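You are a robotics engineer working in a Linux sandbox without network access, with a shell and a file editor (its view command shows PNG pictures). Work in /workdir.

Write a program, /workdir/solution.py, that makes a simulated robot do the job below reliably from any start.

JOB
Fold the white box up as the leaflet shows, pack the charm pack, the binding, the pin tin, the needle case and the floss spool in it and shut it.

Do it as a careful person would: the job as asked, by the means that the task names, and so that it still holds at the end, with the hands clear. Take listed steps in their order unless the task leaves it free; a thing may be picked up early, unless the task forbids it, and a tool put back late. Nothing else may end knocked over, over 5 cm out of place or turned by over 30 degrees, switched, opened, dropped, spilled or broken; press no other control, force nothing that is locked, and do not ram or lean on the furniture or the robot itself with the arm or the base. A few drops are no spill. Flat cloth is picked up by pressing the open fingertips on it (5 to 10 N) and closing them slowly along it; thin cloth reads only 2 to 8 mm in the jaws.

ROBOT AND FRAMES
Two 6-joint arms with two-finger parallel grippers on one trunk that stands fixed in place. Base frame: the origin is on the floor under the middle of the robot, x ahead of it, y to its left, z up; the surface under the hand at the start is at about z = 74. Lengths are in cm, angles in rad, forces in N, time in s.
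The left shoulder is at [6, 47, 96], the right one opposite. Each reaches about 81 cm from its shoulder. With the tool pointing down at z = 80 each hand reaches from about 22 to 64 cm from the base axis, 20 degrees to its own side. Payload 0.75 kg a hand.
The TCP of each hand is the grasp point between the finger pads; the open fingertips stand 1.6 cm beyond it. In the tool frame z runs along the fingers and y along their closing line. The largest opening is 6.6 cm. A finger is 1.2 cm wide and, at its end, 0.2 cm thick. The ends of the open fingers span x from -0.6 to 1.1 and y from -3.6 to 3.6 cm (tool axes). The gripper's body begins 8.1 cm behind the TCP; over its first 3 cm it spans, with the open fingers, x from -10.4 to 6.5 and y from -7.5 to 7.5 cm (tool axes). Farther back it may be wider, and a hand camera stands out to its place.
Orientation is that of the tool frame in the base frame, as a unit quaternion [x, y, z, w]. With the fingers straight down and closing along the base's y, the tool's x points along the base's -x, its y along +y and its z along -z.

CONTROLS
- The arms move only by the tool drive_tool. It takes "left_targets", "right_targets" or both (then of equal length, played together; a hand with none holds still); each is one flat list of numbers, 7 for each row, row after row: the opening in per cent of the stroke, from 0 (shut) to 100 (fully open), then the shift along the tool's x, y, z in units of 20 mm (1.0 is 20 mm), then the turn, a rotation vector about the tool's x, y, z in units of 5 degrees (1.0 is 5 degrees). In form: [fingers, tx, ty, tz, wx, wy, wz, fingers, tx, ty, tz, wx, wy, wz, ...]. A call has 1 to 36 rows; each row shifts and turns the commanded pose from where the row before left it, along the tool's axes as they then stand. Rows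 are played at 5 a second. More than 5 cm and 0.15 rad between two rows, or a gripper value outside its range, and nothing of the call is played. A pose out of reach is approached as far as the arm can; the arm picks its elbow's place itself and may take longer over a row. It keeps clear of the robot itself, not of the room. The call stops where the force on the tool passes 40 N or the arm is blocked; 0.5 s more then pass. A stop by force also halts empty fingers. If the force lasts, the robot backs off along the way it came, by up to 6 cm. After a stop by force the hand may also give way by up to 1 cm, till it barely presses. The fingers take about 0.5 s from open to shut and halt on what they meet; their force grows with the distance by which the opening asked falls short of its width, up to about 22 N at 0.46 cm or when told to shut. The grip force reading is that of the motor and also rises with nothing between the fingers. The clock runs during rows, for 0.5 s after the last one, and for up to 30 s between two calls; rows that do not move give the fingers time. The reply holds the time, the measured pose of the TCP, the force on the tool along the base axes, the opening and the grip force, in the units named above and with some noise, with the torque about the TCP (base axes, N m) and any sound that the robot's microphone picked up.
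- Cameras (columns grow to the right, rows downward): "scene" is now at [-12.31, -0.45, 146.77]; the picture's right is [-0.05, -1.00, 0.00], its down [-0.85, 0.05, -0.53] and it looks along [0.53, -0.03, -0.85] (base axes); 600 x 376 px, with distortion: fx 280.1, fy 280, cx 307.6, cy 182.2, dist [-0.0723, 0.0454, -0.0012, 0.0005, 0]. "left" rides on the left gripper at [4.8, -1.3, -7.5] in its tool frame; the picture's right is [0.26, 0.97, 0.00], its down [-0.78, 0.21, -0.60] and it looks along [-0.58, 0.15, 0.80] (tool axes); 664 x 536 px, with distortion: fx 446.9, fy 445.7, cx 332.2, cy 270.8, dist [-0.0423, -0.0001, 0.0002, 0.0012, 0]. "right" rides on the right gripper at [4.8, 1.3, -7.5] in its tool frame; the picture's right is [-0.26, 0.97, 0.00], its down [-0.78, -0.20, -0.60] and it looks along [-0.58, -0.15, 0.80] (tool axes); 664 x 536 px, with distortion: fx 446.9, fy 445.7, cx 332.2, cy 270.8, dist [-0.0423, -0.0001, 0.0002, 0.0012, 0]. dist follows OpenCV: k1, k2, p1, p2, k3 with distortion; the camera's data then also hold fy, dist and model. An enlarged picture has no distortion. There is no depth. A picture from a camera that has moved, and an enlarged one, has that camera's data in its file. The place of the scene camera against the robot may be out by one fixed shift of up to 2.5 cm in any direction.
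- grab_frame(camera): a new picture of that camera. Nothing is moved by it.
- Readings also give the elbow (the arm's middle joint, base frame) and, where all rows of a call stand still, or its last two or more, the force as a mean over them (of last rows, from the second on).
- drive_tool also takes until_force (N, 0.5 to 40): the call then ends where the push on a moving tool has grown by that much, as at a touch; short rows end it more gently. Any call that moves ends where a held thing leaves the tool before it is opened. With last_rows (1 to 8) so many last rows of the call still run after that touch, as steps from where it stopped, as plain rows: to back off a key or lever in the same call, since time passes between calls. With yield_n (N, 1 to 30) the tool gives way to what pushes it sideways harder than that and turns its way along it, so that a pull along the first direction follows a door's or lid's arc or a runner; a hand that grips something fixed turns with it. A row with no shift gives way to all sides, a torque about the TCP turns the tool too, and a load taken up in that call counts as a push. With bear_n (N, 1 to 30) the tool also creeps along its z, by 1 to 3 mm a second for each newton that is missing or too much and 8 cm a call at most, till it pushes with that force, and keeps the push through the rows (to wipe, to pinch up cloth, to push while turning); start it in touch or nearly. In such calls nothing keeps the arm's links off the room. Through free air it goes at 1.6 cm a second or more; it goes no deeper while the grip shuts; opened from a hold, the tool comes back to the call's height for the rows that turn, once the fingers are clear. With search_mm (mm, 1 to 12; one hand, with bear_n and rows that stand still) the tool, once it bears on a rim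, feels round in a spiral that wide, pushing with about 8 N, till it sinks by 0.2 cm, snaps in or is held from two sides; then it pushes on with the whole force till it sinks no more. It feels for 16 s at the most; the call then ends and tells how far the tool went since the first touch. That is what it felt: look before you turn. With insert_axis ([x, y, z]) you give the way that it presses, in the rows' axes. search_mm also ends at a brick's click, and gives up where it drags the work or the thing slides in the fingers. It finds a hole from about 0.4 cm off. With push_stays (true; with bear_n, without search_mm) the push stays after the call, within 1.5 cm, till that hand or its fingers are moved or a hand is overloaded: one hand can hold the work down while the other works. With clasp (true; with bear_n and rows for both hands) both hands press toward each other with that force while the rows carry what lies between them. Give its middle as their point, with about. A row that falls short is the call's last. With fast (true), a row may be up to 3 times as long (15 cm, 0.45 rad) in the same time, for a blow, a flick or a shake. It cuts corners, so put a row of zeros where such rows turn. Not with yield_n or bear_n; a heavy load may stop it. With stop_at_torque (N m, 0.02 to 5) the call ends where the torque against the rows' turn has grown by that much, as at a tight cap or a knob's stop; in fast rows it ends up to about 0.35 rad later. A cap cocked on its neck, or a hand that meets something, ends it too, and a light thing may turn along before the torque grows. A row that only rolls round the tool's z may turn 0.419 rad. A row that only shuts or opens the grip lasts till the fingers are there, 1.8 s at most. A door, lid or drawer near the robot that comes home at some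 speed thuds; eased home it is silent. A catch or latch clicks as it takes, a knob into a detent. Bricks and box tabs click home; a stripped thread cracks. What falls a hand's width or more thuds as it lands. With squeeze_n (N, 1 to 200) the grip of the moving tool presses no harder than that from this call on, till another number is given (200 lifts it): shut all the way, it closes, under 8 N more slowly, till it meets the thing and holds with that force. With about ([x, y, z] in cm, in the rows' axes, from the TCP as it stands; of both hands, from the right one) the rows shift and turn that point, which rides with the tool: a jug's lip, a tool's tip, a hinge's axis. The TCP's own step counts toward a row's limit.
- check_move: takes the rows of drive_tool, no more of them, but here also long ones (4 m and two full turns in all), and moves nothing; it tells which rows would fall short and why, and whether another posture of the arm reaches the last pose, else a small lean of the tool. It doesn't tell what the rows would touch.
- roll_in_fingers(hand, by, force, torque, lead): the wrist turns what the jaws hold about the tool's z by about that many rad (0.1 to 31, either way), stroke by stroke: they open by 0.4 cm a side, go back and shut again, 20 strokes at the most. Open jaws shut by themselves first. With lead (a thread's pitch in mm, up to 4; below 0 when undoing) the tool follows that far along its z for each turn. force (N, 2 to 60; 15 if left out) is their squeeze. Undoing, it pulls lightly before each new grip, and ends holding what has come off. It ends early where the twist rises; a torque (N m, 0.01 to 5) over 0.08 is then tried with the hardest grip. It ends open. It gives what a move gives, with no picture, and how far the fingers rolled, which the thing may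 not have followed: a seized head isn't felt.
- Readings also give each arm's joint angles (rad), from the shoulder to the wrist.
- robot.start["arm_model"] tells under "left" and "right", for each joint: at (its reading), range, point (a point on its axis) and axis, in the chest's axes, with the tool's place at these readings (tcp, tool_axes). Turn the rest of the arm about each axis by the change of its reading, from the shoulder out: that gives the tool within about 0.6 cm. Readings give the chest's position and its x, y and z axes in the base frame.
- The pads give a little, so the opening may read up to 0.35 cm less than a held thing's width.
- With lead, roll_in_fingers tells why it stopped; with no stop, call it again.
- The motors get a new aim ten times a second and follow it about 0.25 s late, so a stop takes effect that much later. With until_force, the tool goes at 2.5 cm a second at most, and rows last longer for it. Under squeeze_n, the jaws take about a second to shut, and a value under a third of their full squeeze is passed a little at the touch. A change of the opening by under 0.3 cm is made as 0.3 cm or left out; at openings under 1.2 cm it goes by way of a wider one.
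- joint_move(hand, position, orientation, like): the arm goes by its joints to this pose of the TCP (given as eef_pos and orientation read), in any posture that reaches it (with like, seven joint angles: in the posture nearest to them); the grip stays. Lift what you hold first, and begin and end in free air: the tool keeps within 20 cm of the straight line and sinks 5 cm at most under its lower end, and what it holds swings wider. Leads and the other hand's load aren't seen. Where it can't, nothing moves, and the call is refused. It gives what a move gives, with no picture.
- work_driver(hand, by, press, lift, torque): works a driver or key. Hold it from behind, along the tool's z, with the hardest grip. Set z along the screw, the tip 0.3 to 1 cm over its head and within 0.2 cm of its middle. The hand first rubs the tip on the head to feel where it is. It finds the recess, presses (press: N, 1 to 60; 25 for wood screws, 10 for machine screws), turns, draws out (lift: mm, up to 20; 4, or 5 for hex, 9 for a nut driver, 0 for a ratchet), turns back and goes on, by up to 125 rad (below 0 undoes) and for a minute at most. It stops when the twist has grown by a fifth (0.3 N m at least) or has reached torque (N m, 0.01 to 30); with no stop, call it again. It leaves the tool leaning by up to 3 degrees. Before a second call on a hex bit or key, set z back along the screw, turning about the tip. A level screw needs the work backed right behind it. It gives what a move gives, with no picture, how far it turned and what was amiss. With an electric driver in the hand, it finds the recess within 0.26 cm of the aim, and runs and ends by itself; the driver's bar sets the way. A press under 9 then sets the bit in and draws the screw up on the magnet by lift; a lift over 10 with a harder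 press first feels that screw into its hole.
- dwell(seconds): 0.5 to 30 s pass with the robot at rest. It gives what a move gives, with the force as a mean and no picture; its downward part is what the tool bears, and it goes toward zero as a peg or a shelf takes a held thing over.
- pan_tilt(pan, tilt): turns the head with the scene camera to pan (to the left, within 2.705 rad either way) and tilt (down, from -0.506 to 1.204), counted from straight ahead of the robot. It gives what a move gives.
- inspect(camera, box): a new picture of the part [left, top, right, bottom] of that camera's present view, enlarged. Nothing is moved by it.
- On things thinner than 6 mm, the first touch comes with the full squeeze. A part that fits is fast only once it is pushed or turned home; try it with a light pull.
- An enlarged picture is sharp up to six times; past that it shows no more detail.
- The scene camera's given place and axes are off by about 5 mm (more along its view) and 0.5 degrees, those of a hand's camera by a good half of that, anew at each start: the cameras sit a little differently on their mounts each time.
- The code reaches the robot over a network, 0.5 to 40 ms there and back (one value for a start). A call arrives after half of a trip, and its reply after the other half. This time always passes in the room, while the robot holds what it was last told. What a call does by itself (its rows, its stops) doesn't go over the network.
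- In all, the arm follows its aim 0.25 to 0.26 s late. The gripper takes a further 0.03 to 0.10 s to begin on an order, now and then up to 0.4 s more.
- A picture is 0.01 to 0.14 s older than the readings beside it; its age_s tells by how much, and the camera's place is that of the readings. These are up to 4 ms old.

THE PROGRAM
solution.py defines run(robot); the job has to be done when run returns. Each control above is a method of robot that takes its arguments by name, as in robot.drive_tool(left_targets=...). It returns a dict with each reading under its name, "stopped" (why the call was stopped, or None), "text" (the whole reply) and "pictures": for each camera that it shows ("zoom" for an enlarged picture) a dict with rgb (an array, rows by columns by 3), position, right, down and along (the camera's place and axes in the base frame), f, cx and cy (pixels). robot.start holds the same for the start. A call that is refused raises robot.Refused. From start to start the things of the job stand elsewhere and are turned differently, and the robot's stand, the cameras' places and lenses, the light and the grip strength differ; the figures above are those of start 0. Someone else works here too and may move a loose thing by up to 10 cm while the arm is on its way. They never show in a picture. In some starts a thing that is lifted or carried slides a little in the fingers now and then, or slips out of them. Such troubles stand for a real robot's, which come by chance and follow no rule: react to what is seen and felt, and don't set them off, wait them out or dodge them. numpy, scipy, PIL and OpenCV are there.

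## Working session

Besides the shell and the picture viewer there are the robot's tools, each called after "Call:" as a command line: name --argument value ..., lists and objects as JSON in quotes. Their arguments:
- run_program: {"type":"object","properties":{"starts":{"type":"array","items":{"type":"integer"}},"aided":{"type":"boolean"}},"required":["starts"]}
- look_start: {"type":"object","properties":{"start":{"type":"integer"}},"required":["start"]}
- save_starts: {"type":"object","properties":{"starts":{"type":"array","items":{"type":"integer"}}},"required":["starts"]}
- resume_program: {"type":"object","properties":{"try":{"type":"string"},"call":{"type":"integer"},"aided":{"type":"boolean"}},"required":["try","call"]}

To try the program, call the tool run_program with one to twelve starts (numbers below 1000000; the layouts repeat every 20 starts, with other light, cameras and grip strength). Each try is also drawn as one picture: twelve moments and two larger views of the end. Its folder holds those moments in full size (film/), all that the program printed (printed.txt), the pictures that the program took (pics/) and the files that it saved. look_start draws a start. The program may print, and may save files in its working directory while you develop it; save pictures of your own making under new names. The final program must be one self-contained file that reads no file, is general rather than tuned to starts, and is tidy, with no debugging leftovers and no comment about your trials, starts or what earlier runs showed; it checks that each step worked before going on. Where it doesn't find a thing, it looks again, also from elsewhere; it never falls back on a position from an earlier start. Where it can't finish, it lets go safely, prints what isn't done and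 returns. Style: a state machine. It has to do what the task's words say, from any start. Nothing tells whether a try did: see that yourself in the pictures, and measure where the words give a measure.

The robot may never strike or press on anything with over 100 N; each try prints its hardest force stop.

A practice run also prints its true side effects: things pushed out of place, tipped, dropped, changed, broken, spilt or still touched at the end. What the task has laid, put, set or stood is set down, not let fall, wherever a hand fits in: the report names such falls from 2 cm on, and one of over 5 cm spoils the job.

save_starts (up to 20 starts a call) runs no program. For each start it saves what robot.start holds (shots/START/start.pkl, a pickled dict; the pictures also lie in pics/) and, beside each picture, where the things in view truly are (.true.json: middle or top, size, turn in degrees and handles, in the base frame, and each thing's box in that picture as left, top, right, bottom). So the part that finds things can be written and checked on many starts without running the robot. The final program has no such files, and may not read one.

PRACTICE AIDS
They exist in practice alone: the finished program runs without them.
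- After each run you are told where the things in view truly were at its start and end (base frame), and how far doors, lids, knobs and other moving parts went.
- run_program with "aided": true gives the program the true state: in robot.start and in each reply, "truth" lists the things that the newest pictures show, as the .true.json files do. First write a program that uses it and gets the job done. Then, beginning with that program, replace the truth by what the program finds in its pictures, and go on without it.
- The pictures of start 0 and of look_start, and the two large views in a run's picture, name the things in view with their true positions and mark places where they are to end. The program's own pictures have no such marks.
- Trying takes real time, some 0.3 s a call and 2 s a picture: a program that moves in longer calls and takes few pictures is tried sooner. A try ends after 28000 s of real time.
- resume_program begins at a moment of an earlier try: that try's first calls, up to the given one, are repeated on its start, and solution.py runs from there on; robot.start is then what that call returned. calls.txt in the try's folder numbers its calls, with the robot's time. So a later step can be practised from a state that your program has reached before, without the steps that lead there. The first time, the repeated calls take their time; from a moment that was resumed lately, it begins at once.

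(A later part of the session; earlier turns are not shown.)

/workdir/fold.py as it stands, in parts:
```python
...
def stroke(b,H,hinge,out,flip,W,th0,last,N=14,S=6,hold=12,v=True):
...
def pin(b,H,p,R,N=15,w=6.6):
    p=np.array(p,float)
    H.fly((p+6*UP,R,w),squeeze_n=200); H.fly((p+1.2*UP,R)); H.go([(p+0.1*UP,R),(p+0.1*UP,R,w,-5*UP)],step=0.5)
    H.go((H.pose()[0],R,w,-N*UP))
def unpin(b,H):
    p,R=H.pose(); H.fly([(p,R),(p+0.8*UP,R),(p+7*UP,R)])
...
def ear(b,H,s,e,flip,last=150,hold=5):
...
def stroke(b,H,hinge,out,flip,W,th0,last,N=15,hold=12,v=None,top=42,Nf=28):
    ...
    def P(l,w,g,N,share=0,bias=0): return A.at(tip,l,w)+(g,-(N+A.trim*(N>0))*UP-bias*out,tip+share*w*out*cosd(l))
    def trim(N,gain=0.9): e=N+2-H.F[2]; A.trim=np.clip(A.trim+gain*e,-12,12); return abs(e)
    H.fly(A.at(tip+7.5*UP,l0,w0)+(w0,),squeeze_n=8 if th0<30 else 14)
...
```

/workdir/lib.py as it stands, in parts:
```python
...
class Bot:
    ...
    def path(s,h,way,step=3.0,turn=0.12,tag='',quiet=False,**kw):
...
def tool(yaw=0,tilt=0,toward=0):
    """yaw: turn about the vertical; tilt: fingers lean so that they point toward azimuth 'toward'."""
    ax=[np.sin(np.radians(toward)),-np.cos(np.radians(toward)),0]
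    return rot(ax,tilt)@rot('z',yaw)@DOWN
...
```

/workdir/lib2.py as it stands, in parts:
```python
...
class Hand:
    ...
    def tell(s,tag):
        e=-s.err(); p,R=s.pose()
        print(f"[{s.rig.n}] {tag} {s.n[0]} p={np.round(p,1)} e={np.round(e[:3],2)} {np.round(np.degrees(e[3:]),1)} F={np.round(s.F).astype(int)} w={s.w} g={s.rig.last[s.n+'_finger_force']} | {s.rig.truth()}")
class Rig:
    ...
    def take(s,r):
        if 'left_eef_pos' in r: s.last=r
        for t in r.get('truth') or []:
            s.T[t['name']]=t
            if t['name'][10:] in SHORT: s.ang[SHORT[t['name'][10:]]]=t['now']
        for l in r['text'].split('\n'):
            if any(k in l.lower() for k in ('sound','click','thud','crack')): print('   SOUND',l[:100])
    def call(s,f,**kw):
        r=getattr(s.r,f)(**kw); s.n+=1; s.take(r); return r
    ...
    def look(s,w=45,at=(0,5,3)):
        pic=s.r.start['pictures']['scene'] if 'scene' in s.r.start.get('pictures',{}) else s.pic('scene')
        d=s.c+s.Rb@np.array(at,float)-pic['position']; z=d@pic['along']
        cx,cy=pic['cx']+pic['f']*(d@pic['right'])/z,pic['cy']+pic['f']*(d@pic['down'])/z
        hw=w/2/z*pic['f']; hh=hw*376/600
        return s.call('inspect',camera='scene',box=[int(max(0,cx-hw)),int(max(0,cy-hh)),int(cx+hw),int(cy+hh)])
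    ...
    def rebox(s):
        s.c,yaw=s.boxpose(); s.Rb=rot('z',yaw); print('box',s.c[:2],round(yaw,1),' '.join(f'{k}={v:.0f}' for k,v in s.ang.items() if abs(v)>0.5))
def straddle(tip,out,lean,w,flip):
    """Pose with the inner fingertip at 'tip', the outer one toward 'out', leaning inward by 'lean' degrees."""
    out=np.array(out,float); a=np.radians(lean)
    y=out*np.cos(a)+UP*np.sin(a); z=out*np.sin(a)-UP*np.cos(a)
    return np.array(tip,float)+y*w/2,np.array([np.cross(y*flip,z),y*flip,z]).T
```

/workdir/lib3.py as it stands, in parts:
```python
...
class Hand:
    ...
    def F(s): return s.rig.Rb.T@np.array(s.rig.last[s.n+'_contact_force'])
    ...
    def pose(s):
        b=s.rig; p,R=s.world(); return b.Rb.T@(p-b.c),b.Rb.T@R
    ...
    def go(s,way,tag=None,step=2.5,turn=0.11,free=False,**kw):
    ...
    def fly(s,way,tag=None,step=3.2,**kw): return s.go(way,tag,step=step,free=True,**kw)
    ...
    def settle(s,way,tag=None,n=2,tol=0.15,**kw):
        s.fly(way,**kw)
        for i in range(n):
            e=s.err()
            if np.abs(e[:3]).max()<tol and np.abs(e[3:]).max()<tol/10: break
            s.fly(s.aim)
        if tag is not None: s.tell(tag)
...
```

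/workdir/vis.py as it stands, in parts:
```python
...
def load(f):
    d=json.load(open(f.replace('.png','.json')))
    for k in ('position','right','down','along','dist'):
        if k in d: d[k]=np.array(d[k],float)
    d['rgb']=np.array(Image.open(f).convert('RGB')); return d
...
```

View /workdir/v/a.png

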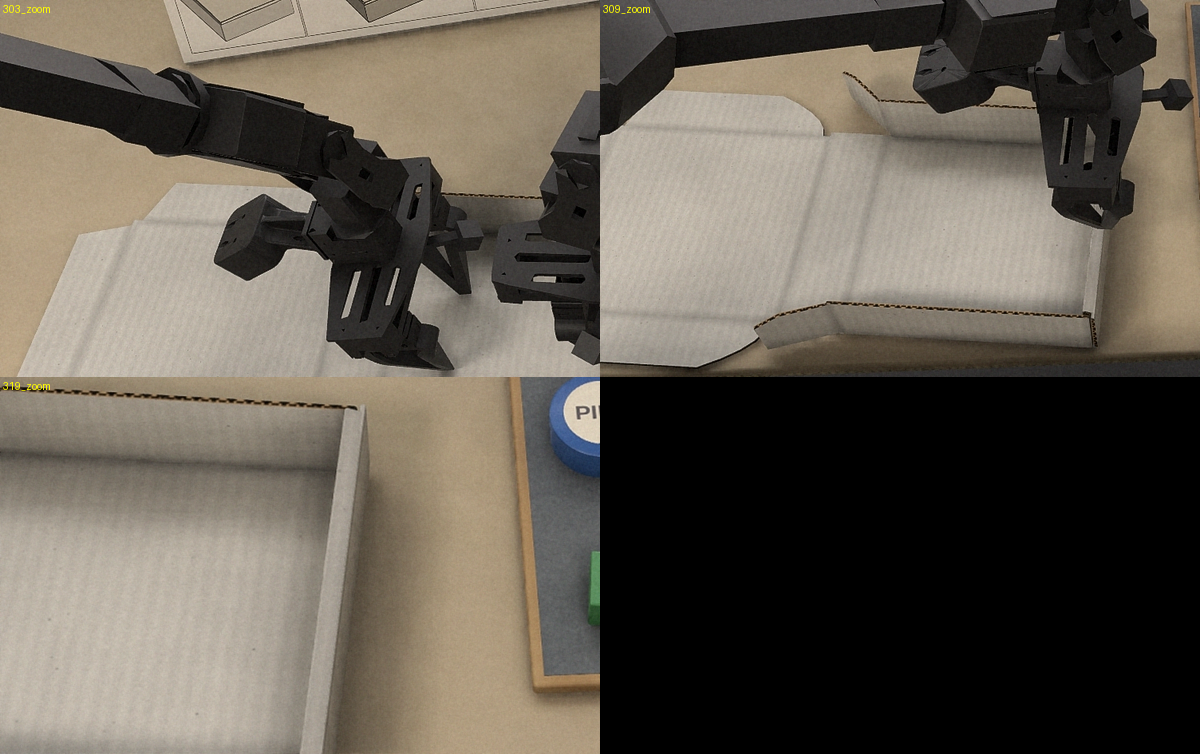

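```bash
cd /workdir; python3 - <<'E'
s=open('lib2.py').read()
s=s.replace("""if any(k in l.lower() for k in ('sound','click','thud','crack')): print('   SOUND',l[:100])""","""if not l.startswith(('t:','left_','right_','chest','head','stops so','left joints','right joints','stopped in','truth')) and 'pictures' not in r.get('text','')[:0] and not r.get('pictures') and l.strip(): print('   TEXT',l[:160])""")
open('lib2.py','w').write(s)
E
cat > solution.py <<'E'
import sys; sys.path.insert(0,'/workdir')
from fold import *
def run(robot):
    b=Rig(robot,resume=245); L,R=b.L,b.R; b.rebox()
    b.look(); b.rebox()
    for n in ('white box inner wall','white box wall top','white box front wall','white box'): print(b.T.get(n))
    for i in range(8):
        r=b.call('drive_tool',right_targets=[0,0,0,0,0,0,0]*4); print(R.w,b.ang['Fw'],b.ang['Wt'],b.ang['Iw'],[k for k in r if not k.startswith(('left','right'))] if i==0 else '')
    for n in ('white box inner wall','white box wall top','white box front wall','white box'): print(b.T.get(n))
E
python3 -c "
import json
for t in json.load(open('/workdir/shots/0/pics/000_scene.true.json'))['things']:
    if 'wall' in t['name'] or 'inside' in t['name'] or 'goal' in t['name']: print(t)
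print([k for k in json.load(open('/workdir/shots/0/pics/000_scene.true.json'))])"
```

```text
{'name': 'white box inside', 'top': [43.1, 22.4, 74.3], 'size': [15.6, 15.6], 'yaw': -6.0}
{'name': 'white box front wall', 'centre': [41.8, 10.2, 74.1], 'moves': 'turns', 'axis': [-0.99, 0.11, 0.0], 'pivot': [42.0, 12.6, 74.1], 'now': -0.0, 'shut_open': [90.0, 0.0], 'box': [257, 144, 280, 191]}
{'name': 'white box wall top', 'centre': [41.5, 7.5, 74.1], 'moves': 'turns', 'axis': [-0.99, 0.11, 0.0], 'pivot': [41.5, 7.8, 74.1], 'now': -0.0, 'shut_open': [90.0, 0.0], 'box': [273, 145, 281, 190]}
{'name': 'white box back wall', 'centre': [44.5, 34.2, 74.1], 'moves': 'turns', 'axis': [0.99, -0.11, 0.0], 'pivot': [44.2, 31.8, 74.1], 'now': -0.0, 'shut_open': [90.0, 0.0], 'box': [182, 141, 211, 186]}
{'name': 'white box inner wall', 'centre': [41.2, 4.8, 74.1], 'handles': [[41.0, 3.3, 74.1]], 'moves': 'turns', 'axis': [-0.99, 0.11, 0.0], 'pivot': [41.4, 7.2, 74.1], 'now': 0.0, 'shut_open': [90.0, 0.0], 'box': [275, 145, 296, 190]}
['time_s', 'things']
```

Call:
resume_program --try "039_start0" --call 245 --aided true

```text
start 0: the program ran to its end; ended at 458 s after 11 calls; force stops 0; side effects: kit box is still touched; kit box front is still touched; kit box inner is still touched; picture: runs/041_start0/film.png
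truly, at the start (base frame, cm): white box middle [43.1, 22.2, 74.1], turned -6.0 degrees; charm pack middle [52.4, -8.8, 75.7], turned -86.0 degrees; white box inside top [43.1, 22.4, 74.3], turned -6.0 degrees; binding middle [47.4, -16.4, 75.9], turned -90.0 degrees; pin tin middle [42.4, -8.4, 75.7], turned -90.0 degrees; needle case middle [33.4, -10.0, 75.6], turned -96.0 degrees; floss spool middle [37.9, -16.9, 76.0], turned -90.0 degrees; white box left side middle [31.6, 23.5, 74.1], turned to 0.0 degrees (shut 90.0, open 0.0); white box front wall middle [41.8, 10.2, 74.1], turned to -0.0 degrees (shut 90.0, open 0.0); white box wall top middle [41.5, 7.5, 74.1], turned to -0.0 degrees (shut 90.0, open 0.0); white box left front ear middle [30.3, 11.3, 74.1], turned to -0.0 degrees (shut 90.0, open 0.0); white box back wall middle [44.5, 34.2, 74.1], turned to -0.0 degrees (shut 90.0, open 0.0); white box right side middle [54.6, 20.9, 74.1], turned to 0.0 degrees (shut 90.0, open 0.0); white box inner wall middle [41.2, 4.8, 74.1], turned to 0.0 degrees (shut 90.0, open 0.0); white box left back ear middle [33.0, 35.4, 74.1], turned to 0.0 degrees (shut 90.0, open 0.0); white box right front ear middle [53.2, 8.8, 74.1], turned to -0.0 degrees (shut 90.0, open 0.0)
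truly, at the end (base frame, cm): white box middle [33.8, 12.1, 74.1], turned -6.0 degrees; charm pack middle [52.4, -8.8, 75.7], turned -86.0 degrees; binding middle [47.4, -16.4, 75.9], turned -90.0 degrees; needle case middle [33.4, -10.0, 75.6], turned -96.0 degrees; floss spool middle [37.9, -16.9, 76.0], turned -90.0 degrees; white box left front ear middle [26.7, 3.5, 76.6], turned to 89.5 degrees (shut 90.0, open 0.0); white box inner wall middle [33.0, 3.9, 76.7], turned to 71.4 degrees (shut 90.0, open 0.0); white box front wall middle [32.8, 2.5, 76.6], turned to 88.7 degrees (shut 90.0, open 0.0); white box wall top middle [32.9, 2.8, 79.0], turned to 90.3 degrees (shut 90.0, open 0.0); white box back wall middle [35.0, 24.2, 74.1], turned to 0.2 degrees (shut 90.0, open 0.0); white box left side middle [24.7, 13.0, 76.6], turned to 90.0 degrees (shut 90.0, open 0.0); white box right side middle [42.9, 11.2, 76.6], turned to 90.0 degrees (shut 90.0, open 0.0); white box left back ear middle [25.0, 24.9, 76.5], turned to -18.7 degrees (shut 90.0, open 0.0); white box lid middle [36.1, 35.7, 74.2], turned to -0.2 degrees (shut 90.0, open 0.0); white box left lid wing middle [25.6, 37.0, 74.2], turned to 0.2 degrees (shut 90.0, open 0.0); white box right lid wing middle [46.7, 34.9, 74.2], turned to 0.1 degrees (shut 90.0, open 0.0)
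truly, parts that move: white box left side turns from 90 (shut) to 0 (open) degrees: 0 at the start, 0 to 90 on the way, 90 at the end; white box front wall turns from 90 (shut) to 0 (open) degrees: -0 at the start, -0 to 90.5 on the way, 88.7 at the end; white box wall top turns from 90 (shut) to 0 (open) degrees: -0 at the start, -0 to 98.1 on the way, 90.3 at the end; white box left front ear turns from 90 (shut) to 0 (open) degrees: -0 at the start, -0 to 90.1 on the way, 89.5 at the end; white box back wall turns from 90 (shut) to 0 (open) degrees: -0 at the start, -0 to 0.2 on the way, 0.2 at the end; white box right side turns from 90 (shut) to 0 (open) degrees: 0 at the start, 0 to 90 on the way, 90 at the end; white box inner wall turns from 90 (shut) to 0 (open) degrees: 0 at the start, 0 to 71.4 on the way, 71.4 at the end; white box left back ear turns from 90 (shut) to 0 (open) degrees: 0 at the start, -18.7 to 0 on the way, -18.7 at the end
box [33.8 12.1] -5.6 LF=90 Iw=63 Fw=89 Wt=96 Ls=90 Rs=90 LB=-19 RF=90
box [33.8 12.1] -5.6 LF=90 Iw=63 Fw=89 Wt=96 Ls=90 Rs=90 LB=-19 RF=90 RB=-42
{'name': 'white box inner wall', 'centre': [33.0, 4.0, 76.7], 'handles': [[33.0, 4.6, 75.2]], 'moves': 'turns', 'axis': [-1.0, 0.1, 0.0], 'pivot': [32.9, 3.1, 78.9], 'now': 63.4, 'shut_open': [90.0, 0.0]}
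{'name': 'white box wall top', 'centre': [32.9, 2.8, 78.9], 'moves': 'turns', 'axis': [-1.0, 0.1, 0.0], 'pivot': [32.8, 2.4, 79.0], 'now': 95.9, 'shut_open': [90.0, 0.0]}
{'name': 'white box front wall', 'centre': [32.8, 2.5, 76.6], 'moves': 'turns', 'axis': [-1.0, 0.1, 0.0], 'pivot': [32.8, 2.5, 74.2], 'now': 88.7, 'shut_open': [90.0, 0.0]}
{'name': 'white box', 'centre': [33.8, 12.1, 74.1], 'size': [18.3, 19.3, 0.3], 'yaw': -6.0, 'tilt': 0, 'foot_top_z': [74.0, 74.3]}
2.34 88.7 95.1 64.5 ['stopped', 'text', 't', 'chest position', 'chest axes', 'head pan, tilt', 'stops so far', 'truth', 'pictures']
2.31 88.7 94.3 65.6 
2.28 88.7 93.6 66.7 
2.28 88.7 92.8 67.8 
2.24 88.8 92.1 68.8 
2.24 88.7 91.5 69.7 
2.21 88.7 90.9 70.5 
2.21 88.7 90.3 71.4 
{'name': 'white box inner wall', 'centre': [33.0, 3.9, 76.7], 'handles': [[33.0, 4.4, 75.3]], 'moves': 'turns', 'axis': [-1.0, 0.1, 0.0], 'pivot': [32.9, 3.1, 79.0], 'now': 71.4, 'shut_open': [90.0, 0.0]}
{'name': 'white box wall top', 'centre': [32.9, 2.8, 79.0], 'moves': 'turns', 'axis': [-1.0, 0.1, 0.0], 'pivot': [32.8, 2.4, 79.0], 'now': 90.3, 'shut_open': [90.0, 0.0]}
{'name': 'white box front wall', 'centre': [32.8, 2.5, 76.6], 'moves': 'turns', 'axis': [-1.0, 0.1, 0.0], 'pivot': [32.9, 2.5, 74.2], 'now': 88.7, 'shut_open': [90.0, 0.0]}
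{'name': 'white box', 'centre': [33.8, 12.1, 74.1], 'size': [18.3, 19.3, 0.3], 'yaw': -6.0, 'tilt': 0, 'foot_top_z': [74.0, 74.3]}
```

```bash
cd /workdir; cat > solution.py <<'E'
import sys; sys.path.insert(0,'/workdir')
from fold import *
def run(robot):
    b=Rig(robot,resume=249); L,R=b.L,b.R; b.look(); b.rebox()
    def show(t): print(t,R.w,R.F.round(),R.pose()[0].round(2),b.ang['Fw'],b.ang['Wt'],b.ang['Iw'],b.ang['LF'])
    show('0'); p,Q=R.pose()
    for l in (0,-2,-4,-6,-8):
        R.go([(p,rot('x',l)@Q,0)]*8); show(l)
    for N in (8,16,24):
        R.go([(p,rot('x',-6)@Q,0,-N*UP)]*8); show(N)
    R.go([(p,Q,0)]*3); show('back')
    R.fly([(p,Q,3)]*3); show('open')
    r=R.fly((p+7*UP,Q,3)); show('up')
    print(r['text'][-300:])
E
```

```text
(no output)
```

Call:
resume_program --try "039_start0" --call 249 --aided true

```text
start 0: the program ran to its end; ended at 478 s after 14 calls; force stops 0; side effects: kit box is still touched; picture: runs/042_start0/film.png
truly, at the start (base frame, cm): white box middle [43.1, 22.2, 74.1], turned -6.0 degrees; charm pack middle [52.4, -8.8, 75.7], turned -86.0 degrees; white box inside top [43.1, 22.4, 74.3], turned -6.0 degrees; binding middle [47.4, -16.4, 75.9], turned -90.0 degrees; pin tin middle [42.4, -8.4, 75.7], turned -90.0 degrees; needle case middle [33.4, -10.0, 75.6], turned -96.0 degrees; floss spool middle [37.9, -16.9, 76.0], turned -90.0 degrees; white box left side middle [31.6, 23.5, 74.1], turned to 0.0 degrees (shut 90.0, open 0.0); white box front wall middle [41.8, 10.2, 74.1], turned to -0.0 degrees (shut 90.0, open 0.0); white box wall top middle [41.5, 7.5, 74.1], turned to -0.0 degrees (shut 90.0, open 0.0); white box left front ear middle [30.3, 11.3, 74.1], turned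 to -0.0 degrees (shut 90.0, open 0.0); white box back wall middle [44.5, 34.2, 74.1], turned to -0.0 degrees (shut 90.0, open 0.0); white box right side middle [54.6, 20.9, 74.1], turned to 0.0 degrees (shut 90.0, open 0.0); white box inner wall middle [41.2, 4.8, 74.1], turned to 0.0 degrees (shut 90.0, open 0.0); white box left back ear middle [33.0, 35.4, 74.1], turned to 0.0 degrees (shut 90.0, open 0.0); white box right front ear middle [53.2, 8.8, 74.1], turned to -0.0 degrees (shut 90.0, open 0.0)
truly, at the end (base frame, cm): white box middle [33.9, 12.2, 74.1], turned -5.0 degrees; charm pack middle [52.4, -8.8, 75.7], turned -86.0 degrees; white box inside top [33.9, 12.3, 74.3], turned -5.0 degrees; binding middle [47.4, -16.4, 75.9], turned -90.0 degrees; pin tin middle [42.4, -8.4, 75.7], turned -90.0 degrees; needle case middle [33.4, -10.0, 75.6], turned -96.0 degrees; floss spool middle [37.9, -16.9, 76.0], turned -90.0 degrees; white box back wall middle [35.0, 24.2, 74.2], turned to 0.3 degrees (shut 90.0, open 0.0); white box left front ear middle [26.9, 3.4, 76.6], turned to 89.6 degrees (shut 90.0, open 0.0); white box wall top middle [33.1, 2.9, 79.0], turned to 79.4 degrees (shut 90.0, open 0.0); white box inner wall middle [33.1, 3.2, 76.7], turned to 99.6 degrees (shut 90.0, open 0.0); white box front wall middle [33.0, 2.5, 76.6], turned to 89.5 degrees (shut 90.0, open 0.0); white box left side middle [24.8, 13.0, 76.6], turned to 90.0 degrees (shut 90.0, open 0.0); white box right side middle [43.0, 11.3, 76.6], turned to 90.1 degrees (shut 90.0, open 0.0); white box left back ear middle [25.0, 24.9, 76.5], turned to -18.7 degrees (shut 90.0, open 0.0); white box lid middle [36.0, 35.7, 74.2], turned to -0.3 degrees (shut 90.0, open 0.0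)
truly, parts that move: white box left side turns from 90 (shut) to 0 (open) degrees: 0 at the start, 0 to 90 on the way, 90 at the end; white box front wall turns from 90 (shut) to 0 (open) degrees: -0 at the start, -0 to 90.5 on the way, 89.5 at the end; white box wall top turns from 90 (shut) to 0 (open) degrees: -0 at the start, -0 to 96.4 on the way, 79.4 at the end; white box left front ear turns from 90 (shut) to 0 (open) degrees: -0 at the start, -0 to 90 on the way, 89.6 at the end; white box back wall turns from 90 (shut) to 0 (open) degrees: -0 at the start, -0 to 0.3 on the way, 0.3 at the end; white box right side turns from 90 (shut) to 0 (open) degrees: 0 at the start, 0 to 90.1 on the way, 90.1 at the end; white box inner wall turns from 90 (shut) to 0 (open) degrees: 0 at the start, 0 to 109.3 on the way, 99.6 at the end; white box left back ear turns from 90 (shut) to 0 (open) degrees: 0 at the start, -18.7 to 0 on the way, -18.7 at the end
box [33.8 12.1] -5.5 LF=90 Iw=109 Fw=90 Wt=71 Ls=90 Rs=90 LB=-19
0 0.82 [-1.  5.  1.] [-5.71 -9.18  1.11] 90.0 70.8 109.3 89.6
0 0.82 [-3.  6.  1.] [-5.71 -9.18  1.11] 90.0 70.8 109.3 89.6
-2 0.86 [-5. -8.  2.] [-5.69 -9.19  1.1 ] 90.3 72.5 107.7 89.8
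-4 0.89 [ -6. -12.   4.] [-5.7  -9.22  1.1 ] 90.4 74.6 105.7 89.9
-6 0.92 [ -6. -12.   3.] [-5.69 -9.24  1.08] 90.5 77.4 103.0 90.0
   TEXT heard: click, click
-8 1.02 [ -6. -15.   3.] [-5.62 -9.25  1.04] 90.5 79.6 100.9 90.0
8 0.92 [ 1. 12.  7.] [-5.6  -9.23  1.02] 90.5 79.6 100.9 90.0
16 0.92 [ 2. 13. 12.] [-5.6  -9.23  1.02] 90.5 79.6 100.9 89.9
24 0.92 [-1.  4. 20.] [-5.59 -9.23  1.01] 90.5 79.6 100.9 89.9
back 0.86 [ 3. 17. -3.] [-5.61 -9.19  1.  ] 89.6 79.6 100.8 89.6
open 3.04 [ 3. 10. -3.] [-4.48 -9.99  0.77] 89.5 79.4 99.6 89.6
up 3.04 [ 1.  1. -5.] [-5.94 -9.18  7.66] 89.5 79.4 99.6 89.6
 1.344, 1.255]
right_elbow: [16.51, -23.0, 111.69]
right joints allow a turn about the tool's z of: [1.745, -4.189]
chest position: [-0.02, -0.01, 95.99]
chest axes: [[1.0, 0.0, 0.0003], [0.0, 1.0, 0.0002], [-0.0003, -0.0002, 1.0]]
head pan, tilt: [-0.054, 1.012]
stops so far: 4, the hardest at 47 N
```

```bash
cd /workdir
tail -3 runs/042_start0/calls.txt
cat >> fold.py <<'E'
def carry(b,H,p,R,c,yaw,w=3.5):
    p=np.array(p,float)
    H.fly((p+6*UP,R,w),squeeze_n=200); H.settle((p,R,w)); H.go([(p,R,2),(p,R,0),(p,R,0),(p,R,0)])
    b.rebox(); p,R=H.pose()
    Q=b.Rb.T@rot('z',yaw); p1=b.Rb.T@(np.r_[c,74]-b.c)+Q@p
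    H.go([(p+(p1-p)*t,rv(rl(Q)*t)@R,0) for t in np.linspace(0,1,8)[1:]])
    p,R=H.pose()
    H.fly([(p,R,2),(p,R,w),(p,R,w),(p+6*UP,R,w)]); b.rebox()
E
cat > solution.py <<'E'
import sys; sys.path.insert(0,'/workdir')
from fold import *
def run(robot):
    b=Rig(robot,resume=263); L,R=b.L,b.R; b.look(); b.rebox()
    R.fly(((-5,-9.3,12),tool(0))); R.fly(((0,-30,14),tool(0,20,90)))
    unpin(b,L)
    carry(b,L,(0,-9.3,2.5),tool(0),(34,13),-18)
    L.fly(((0,0,14),tool(0))); L.fly(((-5,20,14),tool(-90))); b.look(); b.rebox()
    Rp=tool(90,32,90); R.fly(((0,-20,16),Rp))
    pin(b,R,(0,-2,0),Rp,18,0); R.tell('pin')
    ear(b,L,-1,1,-1,148)
    L.fly(((0,20,14),tool(90)))
    ear(b,L,1,1,1,148)
    L.fly(((0,22,14),tool(90))); b.look(); b.rebox()
    print('MARK',b.n)
E
```

```text
261 475.1 s drive_tool
262 476.4 s drive_tool
263 477.5 s drive_tool
```

Call:
resume_program --try "042_start0" --call 263 --aided true

```text
start 0: the program ran to its end; ended at 558 s after 40 calls; force stops 0; side effects: kit box is still touched; picture: runs/043_start0/film.png
truly, at the start (base frame, cm): white box middle [43.1, 22.2, 74.1], turned -6.0 degrees; charm pack middle [52.4, -8.8, 75.7], turned -86.0 degrees; white box inside top [43.1, 22.4, 74.3], turned -6.0 degrees; binding middle [47.4, -16.4, 75.9], turned -90.0 degrees; pin tin middle [42.4, -8.4, 75.7], turned -90.0 degrees; needle case middle [33.4, -10.0, 75.6], turned -96.0 degrees; floss spool middle [37.9, -16.9, 76.0], turned -90.0 degrees; white box left side middle [31.6, 23.5, 74.1], turned to 0.0 degrees (shut 90.0, open 0.0); white box front wall middle [41.8, 10.2, 74.1], turned to -0.0 degrees (shut 90.0, open 0.0); white box wall top middle [41.5, 7.5, 74.1], turned to -0.0 degrees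 (shut 90.0, open 0.0); white box left front ear middle [30.3, 11.3, 74.1], turned to -0.0 degrees (shut 90.0, open 0.0); white box back wall middle [44.5, 34.2, 74.1], turned to -0.0 degrees (shut 90.0, open 0.0); white box right side middle [54.6, 20.9, 74.1], turned to 0.0 degrees (shut 90.0, open 0.0); white box inner wall middle [41.2, 4.8, 74.1], turned to 0.0 degrees (shut 90.0, open 0.0); white box left back ear middle [33.0, 35.4, 74.1], turned to 0.0 degrees (shut 90.0, open 0.0); white box right front ear middle [53.2, 8.8, 74.1], turned to -0.0 degrees (shut 90.0, open 0.0)
truly, at the end (base frame, cm): white box middle [33.7, 12.9, 74.1], turned -15.0 degrees; charm pack middle [52.4, -8.8, 75.7], turned -86.0 degrees; white box inside top [33.7, 13.0, 74.3], turned -15.0 degrees; binding middle [47.4, -16.4, 75.9], turned -90.0 degrees; needle case middle [33.4, -10.0, 75.6], turned -96.0 degrees; floss spool middle [37.9, -16.9, 76.0], turned -90.0 degrees; white box inner wall middle [31.3, 4.2, 76.7], turned to 99.2 degrees (shut 90.0, open 0.0); white box front wall middle [31.2, 3.5, 76.6], turned to 89.5 degrees (shut 90.0, open 0.0); white box wall top middle [31.3, 3.8, 79.0], turned to 79.8 degrees (shut 90.0, open 0.0); white box left front ear middle [25.3, 5.5, 76.5], turned to 89.6 degrees (shut 90.0, open 0.0); white box left side middle [24.9, 15.2, 76.6], turned to 91.0 degrees (shut 90.0, open 0.0); white box right side middle [42.5, 10.5, 76.6], turned to 90.2 degrees (shut 90.0, open 0.0); white box back wall middle [36.8, 24.5, 74.2], turned to 0.1 degrees (shut 90.0, open 0.0); white box left back ear middle [29.9, 25.0, 76.5], turned to 59.1 degrees (shut 90.0, open 0.0); white box lid middle [39.8, 35.7, 74.2], turned to -0.1 degrees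 (shut 90.0, open 0.0); white box right back ear middle [44.5, 22.1, 76.5], turned to 25.4 degrees (shut 90.0, open 0.0)
truly, parts that move: white box left side turns from 90 (shut) to 0 (open) degrees: 0 at the start, 0 to 91 on the way, 91 at the end; white box front wall turns from 90 (shut) to 0 (open) degrees: -0 at the start, -0 to 90.5 on the way, 89.5 at the end; white box wall top turns from 90 (shut) to 0 (open) degrees: -0 at the start, -0 to 96.4 on the way, 79.8 at the end; white box left front ear turns from 90 (shut) to 0 (open) degrees: -0 at the start, -0 to 90 on the way, 89.6 at the end; white box back wall turns from 90 (shut) to 0 (open) degrees: -0 at the start, -0.6 to 0.3 on the way, 0.1 at the end; white box right side turns from 90 (shut) to 0 (open) degrees: 0 at the start, 0 to 90.4 on the way, 90.2 at the end; white box inner wall turns from 90 (shut) to 0 (open) degrees: 0 at the start, 0 to 109.3 on the way, 99.2 at the end; white box left back ear turns from 90 (shut) to 0 (open) degrees: 0 at the start, -20.7 to 115.3 on the way, 59.1 at the end
box [33.9 12.2] -5.3 LF=90 Wt=79 Iw=100 Fw=90 Ls=90 Rs=90 LB=-19
box [33.5 12.3] -5.5 LF=90 Wt=80 Iw=100 Fw=90 Ls=90 Rs=90 LB=-19
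box [33.9 13.1] -16.2 LF=90 Wt=80 Iw=99 Fw=90 Ls=90 Rs=90 LB=-19
box [33.9 13.1] -16.2 LF=90 Wt=80 Iw=99 Fw=90 Ls=90 Rs=90 LB=-19 RB=-42
[283] pin r p=[ 0.2 -2.   0.8] e=[ 0.05 -0.33 -0.02] [-0.8 -1.   1. ] F=[-1  0 13] w=0.0 g=17.9 | box[ 0.1 -0.2  0.1] yaw-0 tilt0 RB=-42
IK miss left [30.6 21.3 78.9] 0.0 [ 0.83  0.37  2.08 -0.05  0.7  -3.08]
   TEXT left hand out of reach, approached as far as the arm can: row 25 (row 25: joint 6 at its end (1 is at the shoulder); short by 0.1 cm and 0.052 rad)
[287] ear l p=[-5.   6.8  3.2] e=[ 1.94  1.42 -0.08] [-0.8  0.5 31.7] F=[ 1 -2 -3] w=0.23 g=21.6 | box[-0.1 -0.2  0.2] yaw1 tilt0 Ls=88 LB=115
IK miss left [29.1 20.3 78.9] 0.0 [ 0.89  0.35  2.1  -0.08  0.67 -3.39]
box [33.6 12.9] -15.0 LF=90 Wt=80 Iw=99 Fw=90 Ls=91 Rs=90 LB=59 RB=-42
IK miss left [41.8 21.8 78.7] 0.0 [0.61 0.8  1.31 0.01 1.42 3.11]
   TEXT left hand out of reach, approached as far as the arm can: row 36 (row 36: joint 6 at its end (1 is at the shoulder); short by 0.4 cm and 0.052 rad)
   TEXT left hand out of reach, approached as far as the arm can: row 1 (row 1: joint 6 at its end (1 is at the shoulder); short by 0.3 cm and 0.052 rad)
[297] ear l p=[ 4.9 11.1  2.8] e=[-2.03  5.71 -0.27] [ -5.9  -0.9 -79.1] F=[10 -3 -2] w=0.2 g=22.3 | Ls=91 Rs=89 LB=59 RB=68
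IK miss left [41.9 17.  78.6] 0.0 [0.55 0.76 1.4  0.37 1.2  4.19]
IK miss left [41.2 20.5 78.7] 0.0 [0.59 0.79 1.33 0.12 1.39 3.42]
box [33.7 12.9] -15.0 LF=90 Wt=80 Iw=99 Fw=90 Ls=91 Rs=90 LB=59 RB=25
box [33.7 12.9] -15.0 LF=90 Wt=80 Iw=99 Fw=90 Ls=91 Rs=90 LB=59 RB=25
MARK 303
```

```bash
cd /workdir; cat > solution.py <<'E'
import sys; sys.path.insert(0,'/workdir')
from fold import *
def run(robot):
    b=Rig(robot,resume=283); L,R=b.L,b.R; b.look(); b.rebox()
    b.ang['RB']=-42
    ear(b,L,-1,1,1,148)
    L.fly(((0,20,14),tool(-90)))
    ear(b,L,1,1,-1,148)
    L.fly(((0,22,14),tool(90))); unpin(b,R); R.fly(((0,-30,14),tool(0,20,90))); b.look(50,(0,18,0)); b.rebox()
    print('MARK',b.n)
    for i in range(5):
        b.look(50,(0,25,0))
        stroke(b,L,(0,32.6,0),V,-1,3.9,b.ang.get('Tk',0),170,v=i<2,hold=3)
        b.look(50,(0,25,0)); b.rebox()
        print('MARK',b.n)
        if b.ang['Tk']>60: break
E
```

```text
(no output)
```

Call:
resume_program --try "043_start0" --call 283 --aided true

```text
start 0: the program ran to its end; ended at 650 s after 108 calls; force stops 5, the hardest at 51 N; side effects: none; picture: runs/044_start0/film.png
truly, at the start (base frame, cm): white box middle [43.1, 22.2, 74.1], turned -6.0 degrees; charm pack middle [52.4, -8.8, 75.7], turned -86.0 degrees; white box inside top [43.1, 22.4, 74.3], turned -6.0 degrees; binding middle [47.4, -16.4, 75.9], turned -90.0 degrees; pin tin middle [42.4, -8.4, 75.7], turned -90.0 degrees; needle case middle [33.4, -10.0, 75.6], turned -96.0 degrees; floss spool middle [37.9, -16.9, 76.0], turned -90.0 degrees; white box left side middle [31.6, 23.5, 74.1], turned to 0.0 degrees (shut 90.0, open 0.0); white box front wall middle [41.8, 10.2, 74.1], turned to -0.0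 degrees (shut 90.0, open 0.0); white box wall top middle [41.5, 7.5, 74.1], turned to -0.0 degrees (shut 90.0, open 0.0); white box left front ear middle [30.3, 11.3, 74.1], turned to -0.0 degrees (shut 90.0, open 0.0); white box back wall middle [44.5, 34.2, 74.1], turned to -0.0 degrees (shut 90.0, open 0.0); white box right side middle [54.6, 20.9, 74.1], turned to 0.0 degrees (shut 90.0, open 0.0); white box inner wall middle [41.2, 4.8, 74.1], turned to 0.0 degrees (shut 90.0, open 0.0); white box left back ear middle [33.0, 35.4, 74.1], turned to 0.0 degrees (shut 90.0, open 0.0); white box right front ear middle [53.2, 8.8, 74.1], turned to -0.0 degrees (shut 90.0, open 0.0)
truly, at the end (base frame, cm): white box middle [31.4, 11.3, 74.2], turned -13.0 degrees; charm pack middle [52.4, -8.8, 75.7], turned -86.0 degrees; white box inside top [31.4, 11.5, 74.3], turned -13.0 degrees; binding middle [47.4, -16.4, 75.9], turned -90.0 degrees; pin tin middle [42.4, -8.4, 75.7], turned -90.0 degrees; needle case middle [33.4, -10.0, 75.6], turned -96.0 degrees; floss spool middle [37.9, -16.9, 76.0], turned -90.0 degrees; white box lid flap middle [39.2, 45.2, 74.2], turned to 0.1 degrees (shut 90.0, open 0.0); white box lid middle [36.7, 34.4, 74.1], turned to 0.0 degrees (shut 90.0, open 0.0); white box right lid wing middle [47.1, 32.3, 74.2], turned to 0.1 degrees (shut 90.0, open 0.0); white box left lid wing middle [26.5, 37.1, 74.2], turned to 0.2 degrees (shut 90.0, open 0.0); white box wall top middle [29.3, 2.2, 79.0], turned to 79.8 degrees (shut 90.0, open 0.0); white box front wall middle [29.2, 1.9, 76.6], turned to 89.5 degrees (shut 90.0, open 0.0); white box inner wall middle [29.4, 2.6, 76.7], turned to 99.2 degrees (shut 90.0, open 0.0); kit box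 parts board middle [43.4, -12.4, 74.4], turned -90.0 degrees; white box back wall middle [34.1, 23.1, 74.2], turned to -0.0 degrees (shut 90.0, open 0.0)
truly, parts that move: white box left side turns from 90 (shut) to 0 (open) degrees: 0 at the start, 0 to 90 on the way, 88.6 at the end; white box front wall turns from 90 (shut) to 0 (open) degrees: -0 at the start, -0 to 89.8 on the way, 89.5 at the end; white box wall top turns from 90 (shut) to 0 (open) degrees: -0 at the start, -0 to 80.1 on the way, 79.8 at the end; white box left front ear turns from 90 (shut) to 0 (open) degrees: -0 at the start, -0 to 90 on the way, 89.6 at the end; white box back wall turns from 90 (shut) to 0 (open) degrees: -0 at the start, -0.8 to 0.3 on the way, -0 at the end; white box right side turns from 90 (shut) to 0 (open) degrees: 0 at the start, 0 to 90.1 on the way, 88.9 at the end; white box inner wall turns from 90 (shut) to 0 (open) degrees: 0 at the start, 0 to 100.3 on the way, 99.2 at the end; white box left back ear turns from 90 (shut) to 0 (open) degrees: 0 at the start, -20 to 149.2 on the way, 86.9 at the end
0.2] e=[-0.04  0.95 -1.45] [-37.5  -0.1  -1.1] F=[ 8  6 14] w=4.92 g=10.0 | Tk=9
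IK miss left [40.8 43.4 76.9] 0.0 [ 0.47  0.55  2.08 -0.91  0.93  4.08]
IK miss left [41.  44.4 77. ] 0.0 [ 0.37  0.48  2.11 -0.79  0.79  3.89]
   STOP stopped in row 5 (left hand): the force on the tool passed its limit at 50 N (the readings
   d 1.05 trim 12 drift [-0.56  0.79  1.31] box [32.5 12. ] -14.3 Iw=99 Fw=90 Wt=80 LF=90 Ls=89 Rs=89 LB=87 RB=86
box [32.5 12. ] -14.3 Iw=99 Fw=90 Wt=80 LF=90 Ls=89 Rs=89 LB=87 RB=86
MARK 341
IK miss left [40.7 44.9 75.8] 0.0 [ 0.11  0.43  2.13 -0.17  0.58  3.14]
   TEXT left hand out of reach, approached as far as the arm can: row 5 (row 5: joint 6 at its end (1 is at the shoulder); short by 0.6 cm and 0.087 rad)
IK miss left [40.3 43.4 76.8] 0.0 [ 0.48  0.56  2.09 -0.92  0.93  4.1 ]
IK miss left [40.6 44.5 77. ] 0.0 [ 0.36  0.47  2.13 -0.8   0.78  3.9 ]
   STOP stopped in row 5 (left hand): the force on the tool passed its limit at 46 N (the readings
   d 1.02 trim 10 drift [-0.34  0.96  1.3 ] box [32.2 11.7] -14.2 Iw=99 Fw=90 Wt=80 LF=90 Ls=89 Rs=89 LB=87 RB=86
box [32.2 11.7] -14.2 Iw=99 Fw=90 Wt=80 LF=90 Ls=89 Rs=89 LB=87 RB=86
MARK 357
IK miss left [40.6 44.6 75.8] 0.0 [ 0.12  0.43  2.13 -0.17  0.57  3.15]
   TEXT left hand out of reach, approached as far as the arm can: row 5 (row 5: joint 6 at its end (1 is at the shoulder); short by 0.5 cm and 0.07 rad)
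IK miss left [40.3 43.2 76.8] 0.0 [ 0.49  0.56  2.09 -0.91  0.94  4.1 ]
IK miss left [40.6 44.3 77. ] 0.0 [ 0.37  0.47  2.13 -0.79  0.78  3.91]
   STOP stopped in row 5 (left hand): the force on the tool passed its limit at 48 N (the readings
   d 0.87 trim 12 drift [-0.61  1.    1.39] box [32.  11.6] -13.9 Iw=99 Fw=90 Wt=80 LF=90 Ls=89 Rs=89 LB=87 RB=86
box [32.  11.6] -13.9 Iw=99 Fw=90 Wt=80 LF=90 Ls=89 Rs=89 LB=87 RB=86
MARK 374
IK miss left [40.1 44.5 75.8] 0.0 [ 0.13  0.42  2.15 -0.17  0.57  3.17]
   TEXT left hand out of reach, approached as far as the arm can: row 5 (row 5: joint 6 at its end (1 is at the shoulder); short by 0.5 cm and 0.07 rad)
IK miss left [39.7 42.9 76.8] 0.0 [ 0.5   0.55  2.1  -0.9   0.94  4.12]
IK miss left [40.  44.1 77. ] 0.0 [ 0.38  0.47  2.14 -0.79  0.79  3.92]
   STOP stopped in row 5 (left hand): the force on the tool passed its limit at 47 N (the readings
   d 1.11 trim 9 drift [-0.5   1.03  1.36] box [31.4 11.3] -14.0 Iw=99 Fw=90 Wt=80 LF=90 Ls=89 Rs=89 LB=87 RB=86
box [31.4 11.3] -14.0 Iw=99 Fw=90 Wt=80 LF=90 Ls=89 Rs=89 LB=87 RB=86
MARK 391
```

```bash
cd /workdir; head -12 runs/044_start0/printed.txt | cut -c1-220
cat >> fold.py <<'E'
def roll_margin(b,H,poses):
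    q=H.q; qs=[]
    for w in poses:
        R=b.Rb@w[1]; q,e=H.arm.ik(b.c+b.Rb@np.array(w[0],float)-1.6*R[:,2],R,q); qs.append(q[5])
    qs=np.unwrap(qs); qs-=2*np.pi*np.round((qs.max()+qs.min())/2/(2*np.pi)); return np.pi-np.abs(qs).max()
def pick(b,H,hinge,out):
    m={f:roll_margin(b,H,[straddle(hinge,out,l,5,f) for l in (-5,10,25,45)]) for f in (1,-1)}; print('   margins',m)
    return max(m,key=m.get)
E
cat > solution.py <<'E'
import sys; sys.path.insert(0,'/workdir')
from fold import *
def run(robot):
    b=Rig(robot,resume=306); L,R=b.L,b.R; b.look(); b.rebox()
    for i in range(6):
        b.look(50,(0,25,0))
        stroke(b,L,(0,32.6,0),V,pick(b,L,(0,32.6,0),V),3.9,b.ang.get('Tk',0),170,v=1,hold=3)
        print('MARK',b.n)
        if b.ang['Tk']>60: break
E
```

```text
box [33.9 12.9] -16.3 Iw=99 Fw=90 Wt=80 LF=90 Ls=90 Rs=90 LB=-19
[292] ear l p=[-7.3  4.9  3.3] e=[-0.36 -0.53  0.04] [-0.3  0.2  0.1] F=[ 2 -8 -6] w=0.2 g=21.6 | box[-0.6  0.   0.2] yaw2 tilt1 Ls=88 Bw=-1 LB=149 RB=-42
box [33.3 13.1] -14.8 Iw=99 Fw=90 Wt=80 LF=90 Ls=89 Rs=90 LB=87 RB=-42
[301] ear l p=[6.8 5.5 2.8] e=[-0.07  0.14 -0.27] [ 0.2  0.  -0.1] F=[-9  4  0] w=0.2 g=22.0 | Rs=88 Bw=0 LB=87 RB=148
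box [33.3 13.1] -14.6 Iw=99 Fw=90 Wt=80 LF=90 Ls=89 Rs=89 LB=87 RB=87
box [33.  12.3] -14.8 Iw=99 Fw=90 Wt=80 LF=90 Ls=89 Rs=89 LB=87 RB=86
MARK 309
[318] close l p=[-0.1 34.2 -0.1] e=[0.07 0.3  0.03] [ 1.5 -0.5 -1.4] F=[ 4  2 19] w=5.41 g=6.4 | RB=86 Tk=1
[319] seat l p=[-0.1 34.5 -0.2] e=[0.08 0.29 0.1 ] [ 1.3 -0.4 -1.5] F=[-8 -4 37] w=5.05 g=0.0 | Tk=0
IK miss left [41.5 45.1 75.8] 0.0 [ 0.11  0.45  2.1  -0.16  0.59  3.12]
   TEXT left hand out of reach, approached as far as the arm can: row 5 (row 5: joint 6 at its end (1 is at the shoulder); short by 0.6 cm and 0.087 rad)
[320] roll l p=[-0.1 34.5  0.2] e=[ 0.02  1.21 -1.47] [-37.2  -0.1  -0.4] F=[ 5  7 16] w=4.49 g=7.6 | box[ 0.1 -0.2  0.2] yaw0 tilt0 Tk=10
```

```bash
cd /workdir; sed -i 's/resume=306/resume=309/' solution.py
```

```text
(no output)
```

Call:
resume_program --try "044_start0" --call 309 --aided true

```text
start 0: the program ran to its end; ended at 643 s after 61 calls; force stops 3, the hardest at 44 N; side effects: none; picture: runs/045_start0/film.png
truly, at the start (base frame, cm): white box middle [43.1, 22.2, 74.1], turned -6.0 degrees; charm pack middle [52.4, -8.8, 75.7], turned -86.0 degrees; white box inside top [43.1, 22.4, 74.3], turned -6.0 degrees; binding middle [47.4, -16.4, 75.9], turned -90.0 degrees; pin tin middle [42.4, -8.4, 75.7], turned -90.0 degrees; needle case middle [33.4, -10.0, 75.6], turned -96.0 degrees; floss spool middle [37.9, -16.9, 76.0], turned -90.0 degrees; white box left side middle [31.6, 23.5, 74.1], turned to 0.0 degrees (shut 90.0, open 0.0); white box front wall middle [41.8, 10.2, 74.1], turned to -0.0 degrees (shut 90.0, open 0.0); white box wall top middle [41.5, 7.5, 74.1], turned to -0.0 degrees (shut 90.0, open 0.0); white box left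 front ear middle [30.3, 11.3, 74.1], turned to -0.0 degrees (shut 90.0, open 0.0); white box back wall middle [44.5, 34.2, 74.1], turned to -0.0 degrees (shut 90.0, open 0.0); white box right side middle [54.6, 20.9, 74.1], turned to 0.0 degrees (shut 90.0, open 0.0); white box inner wall middle [41.2, 4.8, 74.1], turned to 0.0 degrees (shut 90.0, open 0.0); white box left back ear middle [33.0, 35.4, 74.1], turned to 0.0 degrees (shut 90.0, open 0.0); white box right front ear middle [53.2, 8.8, 74.1], turned to -0.0 degrees (shut 90.0, open 0.0)
truly, at the end (base frame, cm): white box middle [36.2, 10.3, 74.2], turned -8.0 degrees; charm pack middle [52.4, -8.8, 75.7], turned -86.0 degrees; white box inside top [36.2, 10.5, 74.3], turned -8.0 degrees; binding middle [47.4, -16.4, 75.9], turned -90.0 degrees; pin tin middle [42.4, -8.4, 75.7], turned -90.0 degrees; needle case middle [33.4, -10.0, 75.6], turned -96.0 degrees; floss spool middle [37.9, -16.9, 76.0], turned -90.0 degrees; white box lid flap middle [40.8, 42.8, 76.1], turned to 87.0 degrees (shut 90.0, open 0.0); white box lid middle [39.5, 33.7, 74.1], turned to 0.0 degrees (shut 90.0, open 0.0); white box left lid wing middle [29.1, 35.5, 74.2], turned to 0.3 degrees (shut 90.0, open 0.0); white box right lid wing middle [50.0, 32.5, 74.2], turned to 0.2 degrees (shut 90.0, open 0.0); white box wall top middle [34.8, 1.0, 79.0], turned to 79.8 degrees (shut 90.0, open 0.0); white box left front ear middle [28.6, 1.9, 76.6], turned to 89.6 degrees (shut 90.0, open 0.0); white box back wall middle [37.9, 22.2, 74.2], turned to -0.0 degrees (shut 90.0, open 0.0); white box front wall middle [34.8, 0.7, 76.6], turned to 89.5 degrees (shut 90.0, open 0.0); kit box parts board middle [43.4, -12.4, 74.4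], turned -90.0 degrees
truly, parts that move: white box left side turns from 90 (shut) to 0 (open) degrees: 0 at the start, 0 to 90 on the way, 88.6 at the end; white box front wall turns from 90 (shut) to 0 (open) degrees: -0 at the start, -0 to 89.5 on the way, 89.5 at the end; white box wall top turns from 90 (shut) to 0 (open) degrees: -0 at the start, -0 to 79.8 on the way, 79.8 at the end; white box left front ear turns from 90 (shut) to 0 (open) degrees: -0 at the start, -0 to 90 on the way, 89.6 at the end; white box back wall turns from 90 (shut) to 0 (open) degrees: -0 at the start, -0.8 to -0 on the way, -0 at the end; white box right side turns from 90 (shut) to 0 (open) degrees: 0 at the start, 0 to 90.1 on the way, 88.9 at the end; white box inner wall turns from 90 (shut) to 0 (open) degrees: 0 at the start, 0 to 99.2 on the way, 99.2 at the end; white box left back ear turns from 90 (shut) to 0 (open) degrees: 0 at the start, -20 to 149.2 on the way, 86.6 at the end
, -1: np.float64(-0.40075909751072913)}
[323] close l p=[ 0.1 34.4 -0.1] e=[0.02 0.4  0.03] [ 1.4 -0.3 -2. ] F=[ 8  2 12] w=5.21 g=6.6 | Tk=1 Iw=99
[324] seat l p=[ 0.1 34.6 -0.2] e=[0.01 0.38 0.06] [ 1.2  0.2 -1.8] F=[-4 -3 30] w=4.88 g=0.1 | Tk=0
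[325] roll l p=[-0.4 33.3  1. ] e=[-0.48 -0.16 -0.63] [-5.4 -2.   6.8] F=[-2 11 36] w=3.37 g=0.1 | box[ 1.6 -0.4  0.2] yaw3 tilt0 Tk=5
   d 0.94 trim 12 drift [0.06 0.09 0.1 ] box [34.3 11.3] -11.9 LB=87 Tk=5 RB=86 Wt=80 Fw=90 Iw=99 LF=90
MARK 328
   margins {1: np.float64(2.150575621449296), -1: np.float64(-0.34208336975818554)}
[337] close l p=[-0.1 34.3 -0.1] e=[0.04 0.33 0.07] [ 1.5 -0.1 -1.7] F=[ 6 -1 17] w=5.35 g=6.6 | LF=90
[338] seat l p=[-0.  34.5 -0.2] e=[0.06 0.25 0.13] [ 1.4 -0.1 -1.7] F=[-8 -3 34] w=4.98 g=0.0 | Tk=4
   STOP stopped in row 11 (left hand): the force on the tool passed its limit at 40 N (the reading
[339] roll l p=[-0.3 33.8  1.3] e=[-0.21  0.45 -0.26] [-12.2  -1.1   5.3] F=[0 0 7] w=5.15 g=0.0 | box[ 2.1 -0.6  0.2] yaw4 tilt0 Tk=18
   STOP stopped in row 4 (left hand): the force on the tool passed its limit at 44 N (the readings
   d 1.04 trim 12 drift [0.11 0.25 0.03] box [36.2 10.1] -8.3 LB=87 Tk=18 RB=86 Wt=80 Fw=90 Iw=99 LF=90
MARK 342
   margins {1: np.float64(2.14669024508535), -1: np.float64(-0.26203792432584283)}
[350] close l p=[ 0.2 33.8 -0. ] e=[0.11 0.36 0.08] [ 1.6 -0.4 -1.9] F=[ 1  1 17] w=6.17 g=6.2 | Tk=18
[351] roll l p=[-0.2 32.5  1.4] e=[-0.32 -0.25 -0.47] [-4.6 -1.3  5.5] F=[-3 11 38] w=4.79 g=0.1 | Tk=81
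   STOP stopped in row 1 (left hand): the force on the tool passed its limit at 40 N (the readings
   d 1.98 trim 8 drift [0.04 0.   0.04] box [36.2 10.1] -8.3 LB=87 Tk=38 RB=86 Wt=80 Fw=90 Iw=99 LF=90
MARK 354
   margins {1: np.float64(2.1466902450853493), -1: np.float64(-0.26203990399090715)}
[363] close l p=[ 0.  32.9 -0.1] e=[0.07 0.04 0.04] [ 1.  -0.4 -1.8] F=[ 5 -3 18] w=4.88 g=4.2 | box[-0.   0.2  0.2] yaw0 tilt0 Tk=53
[364] roll14 l p=[-0.2 32.3  0.4] e=[-0.12  0.05 -0.07] [-1.1 -0.3  2.4] F=[-7  6 32] w=3.76 g=0.1 | box[-0.   0.2  0.2] yaw0 tilt0 Tk=84
[365] roll28 l p=[-0.2 31.6  0.5] e=[-0.18  0.02 -0.17] [-2.5 -0.5  4.2] F=[-7 10 32] w=2.57 g=0.0 | box[-0.   0.2  0.2] yaw0 tilt0 Tk=113
[366] roll42 l p=[-0.2 30.9  0.4] e=[-0.18 -0.   -0.15] [-2.4 -1.   3.5] F=[-4  7 29] w=1.25 g=0.0 | box[-0.   0.2  0.2] yaw0 tilt0 Tk=152
   r 1.7 th 150.0
   d 2.31 trim -1 drift [0.04 0.17 0.09] box [36.2 10.3] -8.0 LB=87 Tk=87 RB=86 Wt=80 Fw=90 Iw=99 LF=90
MARK 370
```

```bash
cd /workdir; sed -i 's/A.trim=np.clip(A.trim+gain\*e,-12,12)/A.trim=np.clip(A.trim+gain*e,-8,3)/' fold.py; sed -i "s/; print('   margins',m)//" fold.py
cat > solution.py <<'E'
import sys; sys.path.insert(0,'/workdir')
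from fold import *
def run(robot):
    b=Rig(robot,resume=370); L,R=b.L,b.R; b.look(); b.rebox()
    for n,s in (('RW',1),('LW',-1)):
      for i in range(6):
        h=(8.58*s,23.5,0); f=pick(b,L,h,s*U)
        L.fly(((0,15,16),straddle(h,s*U,0,5,f)[1]))
        b.look(50,(0,25,0))
        stroke(b,L,h,s*U,f,4.07,b.ang.get(n,0),170,v=1,hold=3)
        print('MARK',b.n)
        if b.ang[n]>70: break
E
```

```text
(no output)
```

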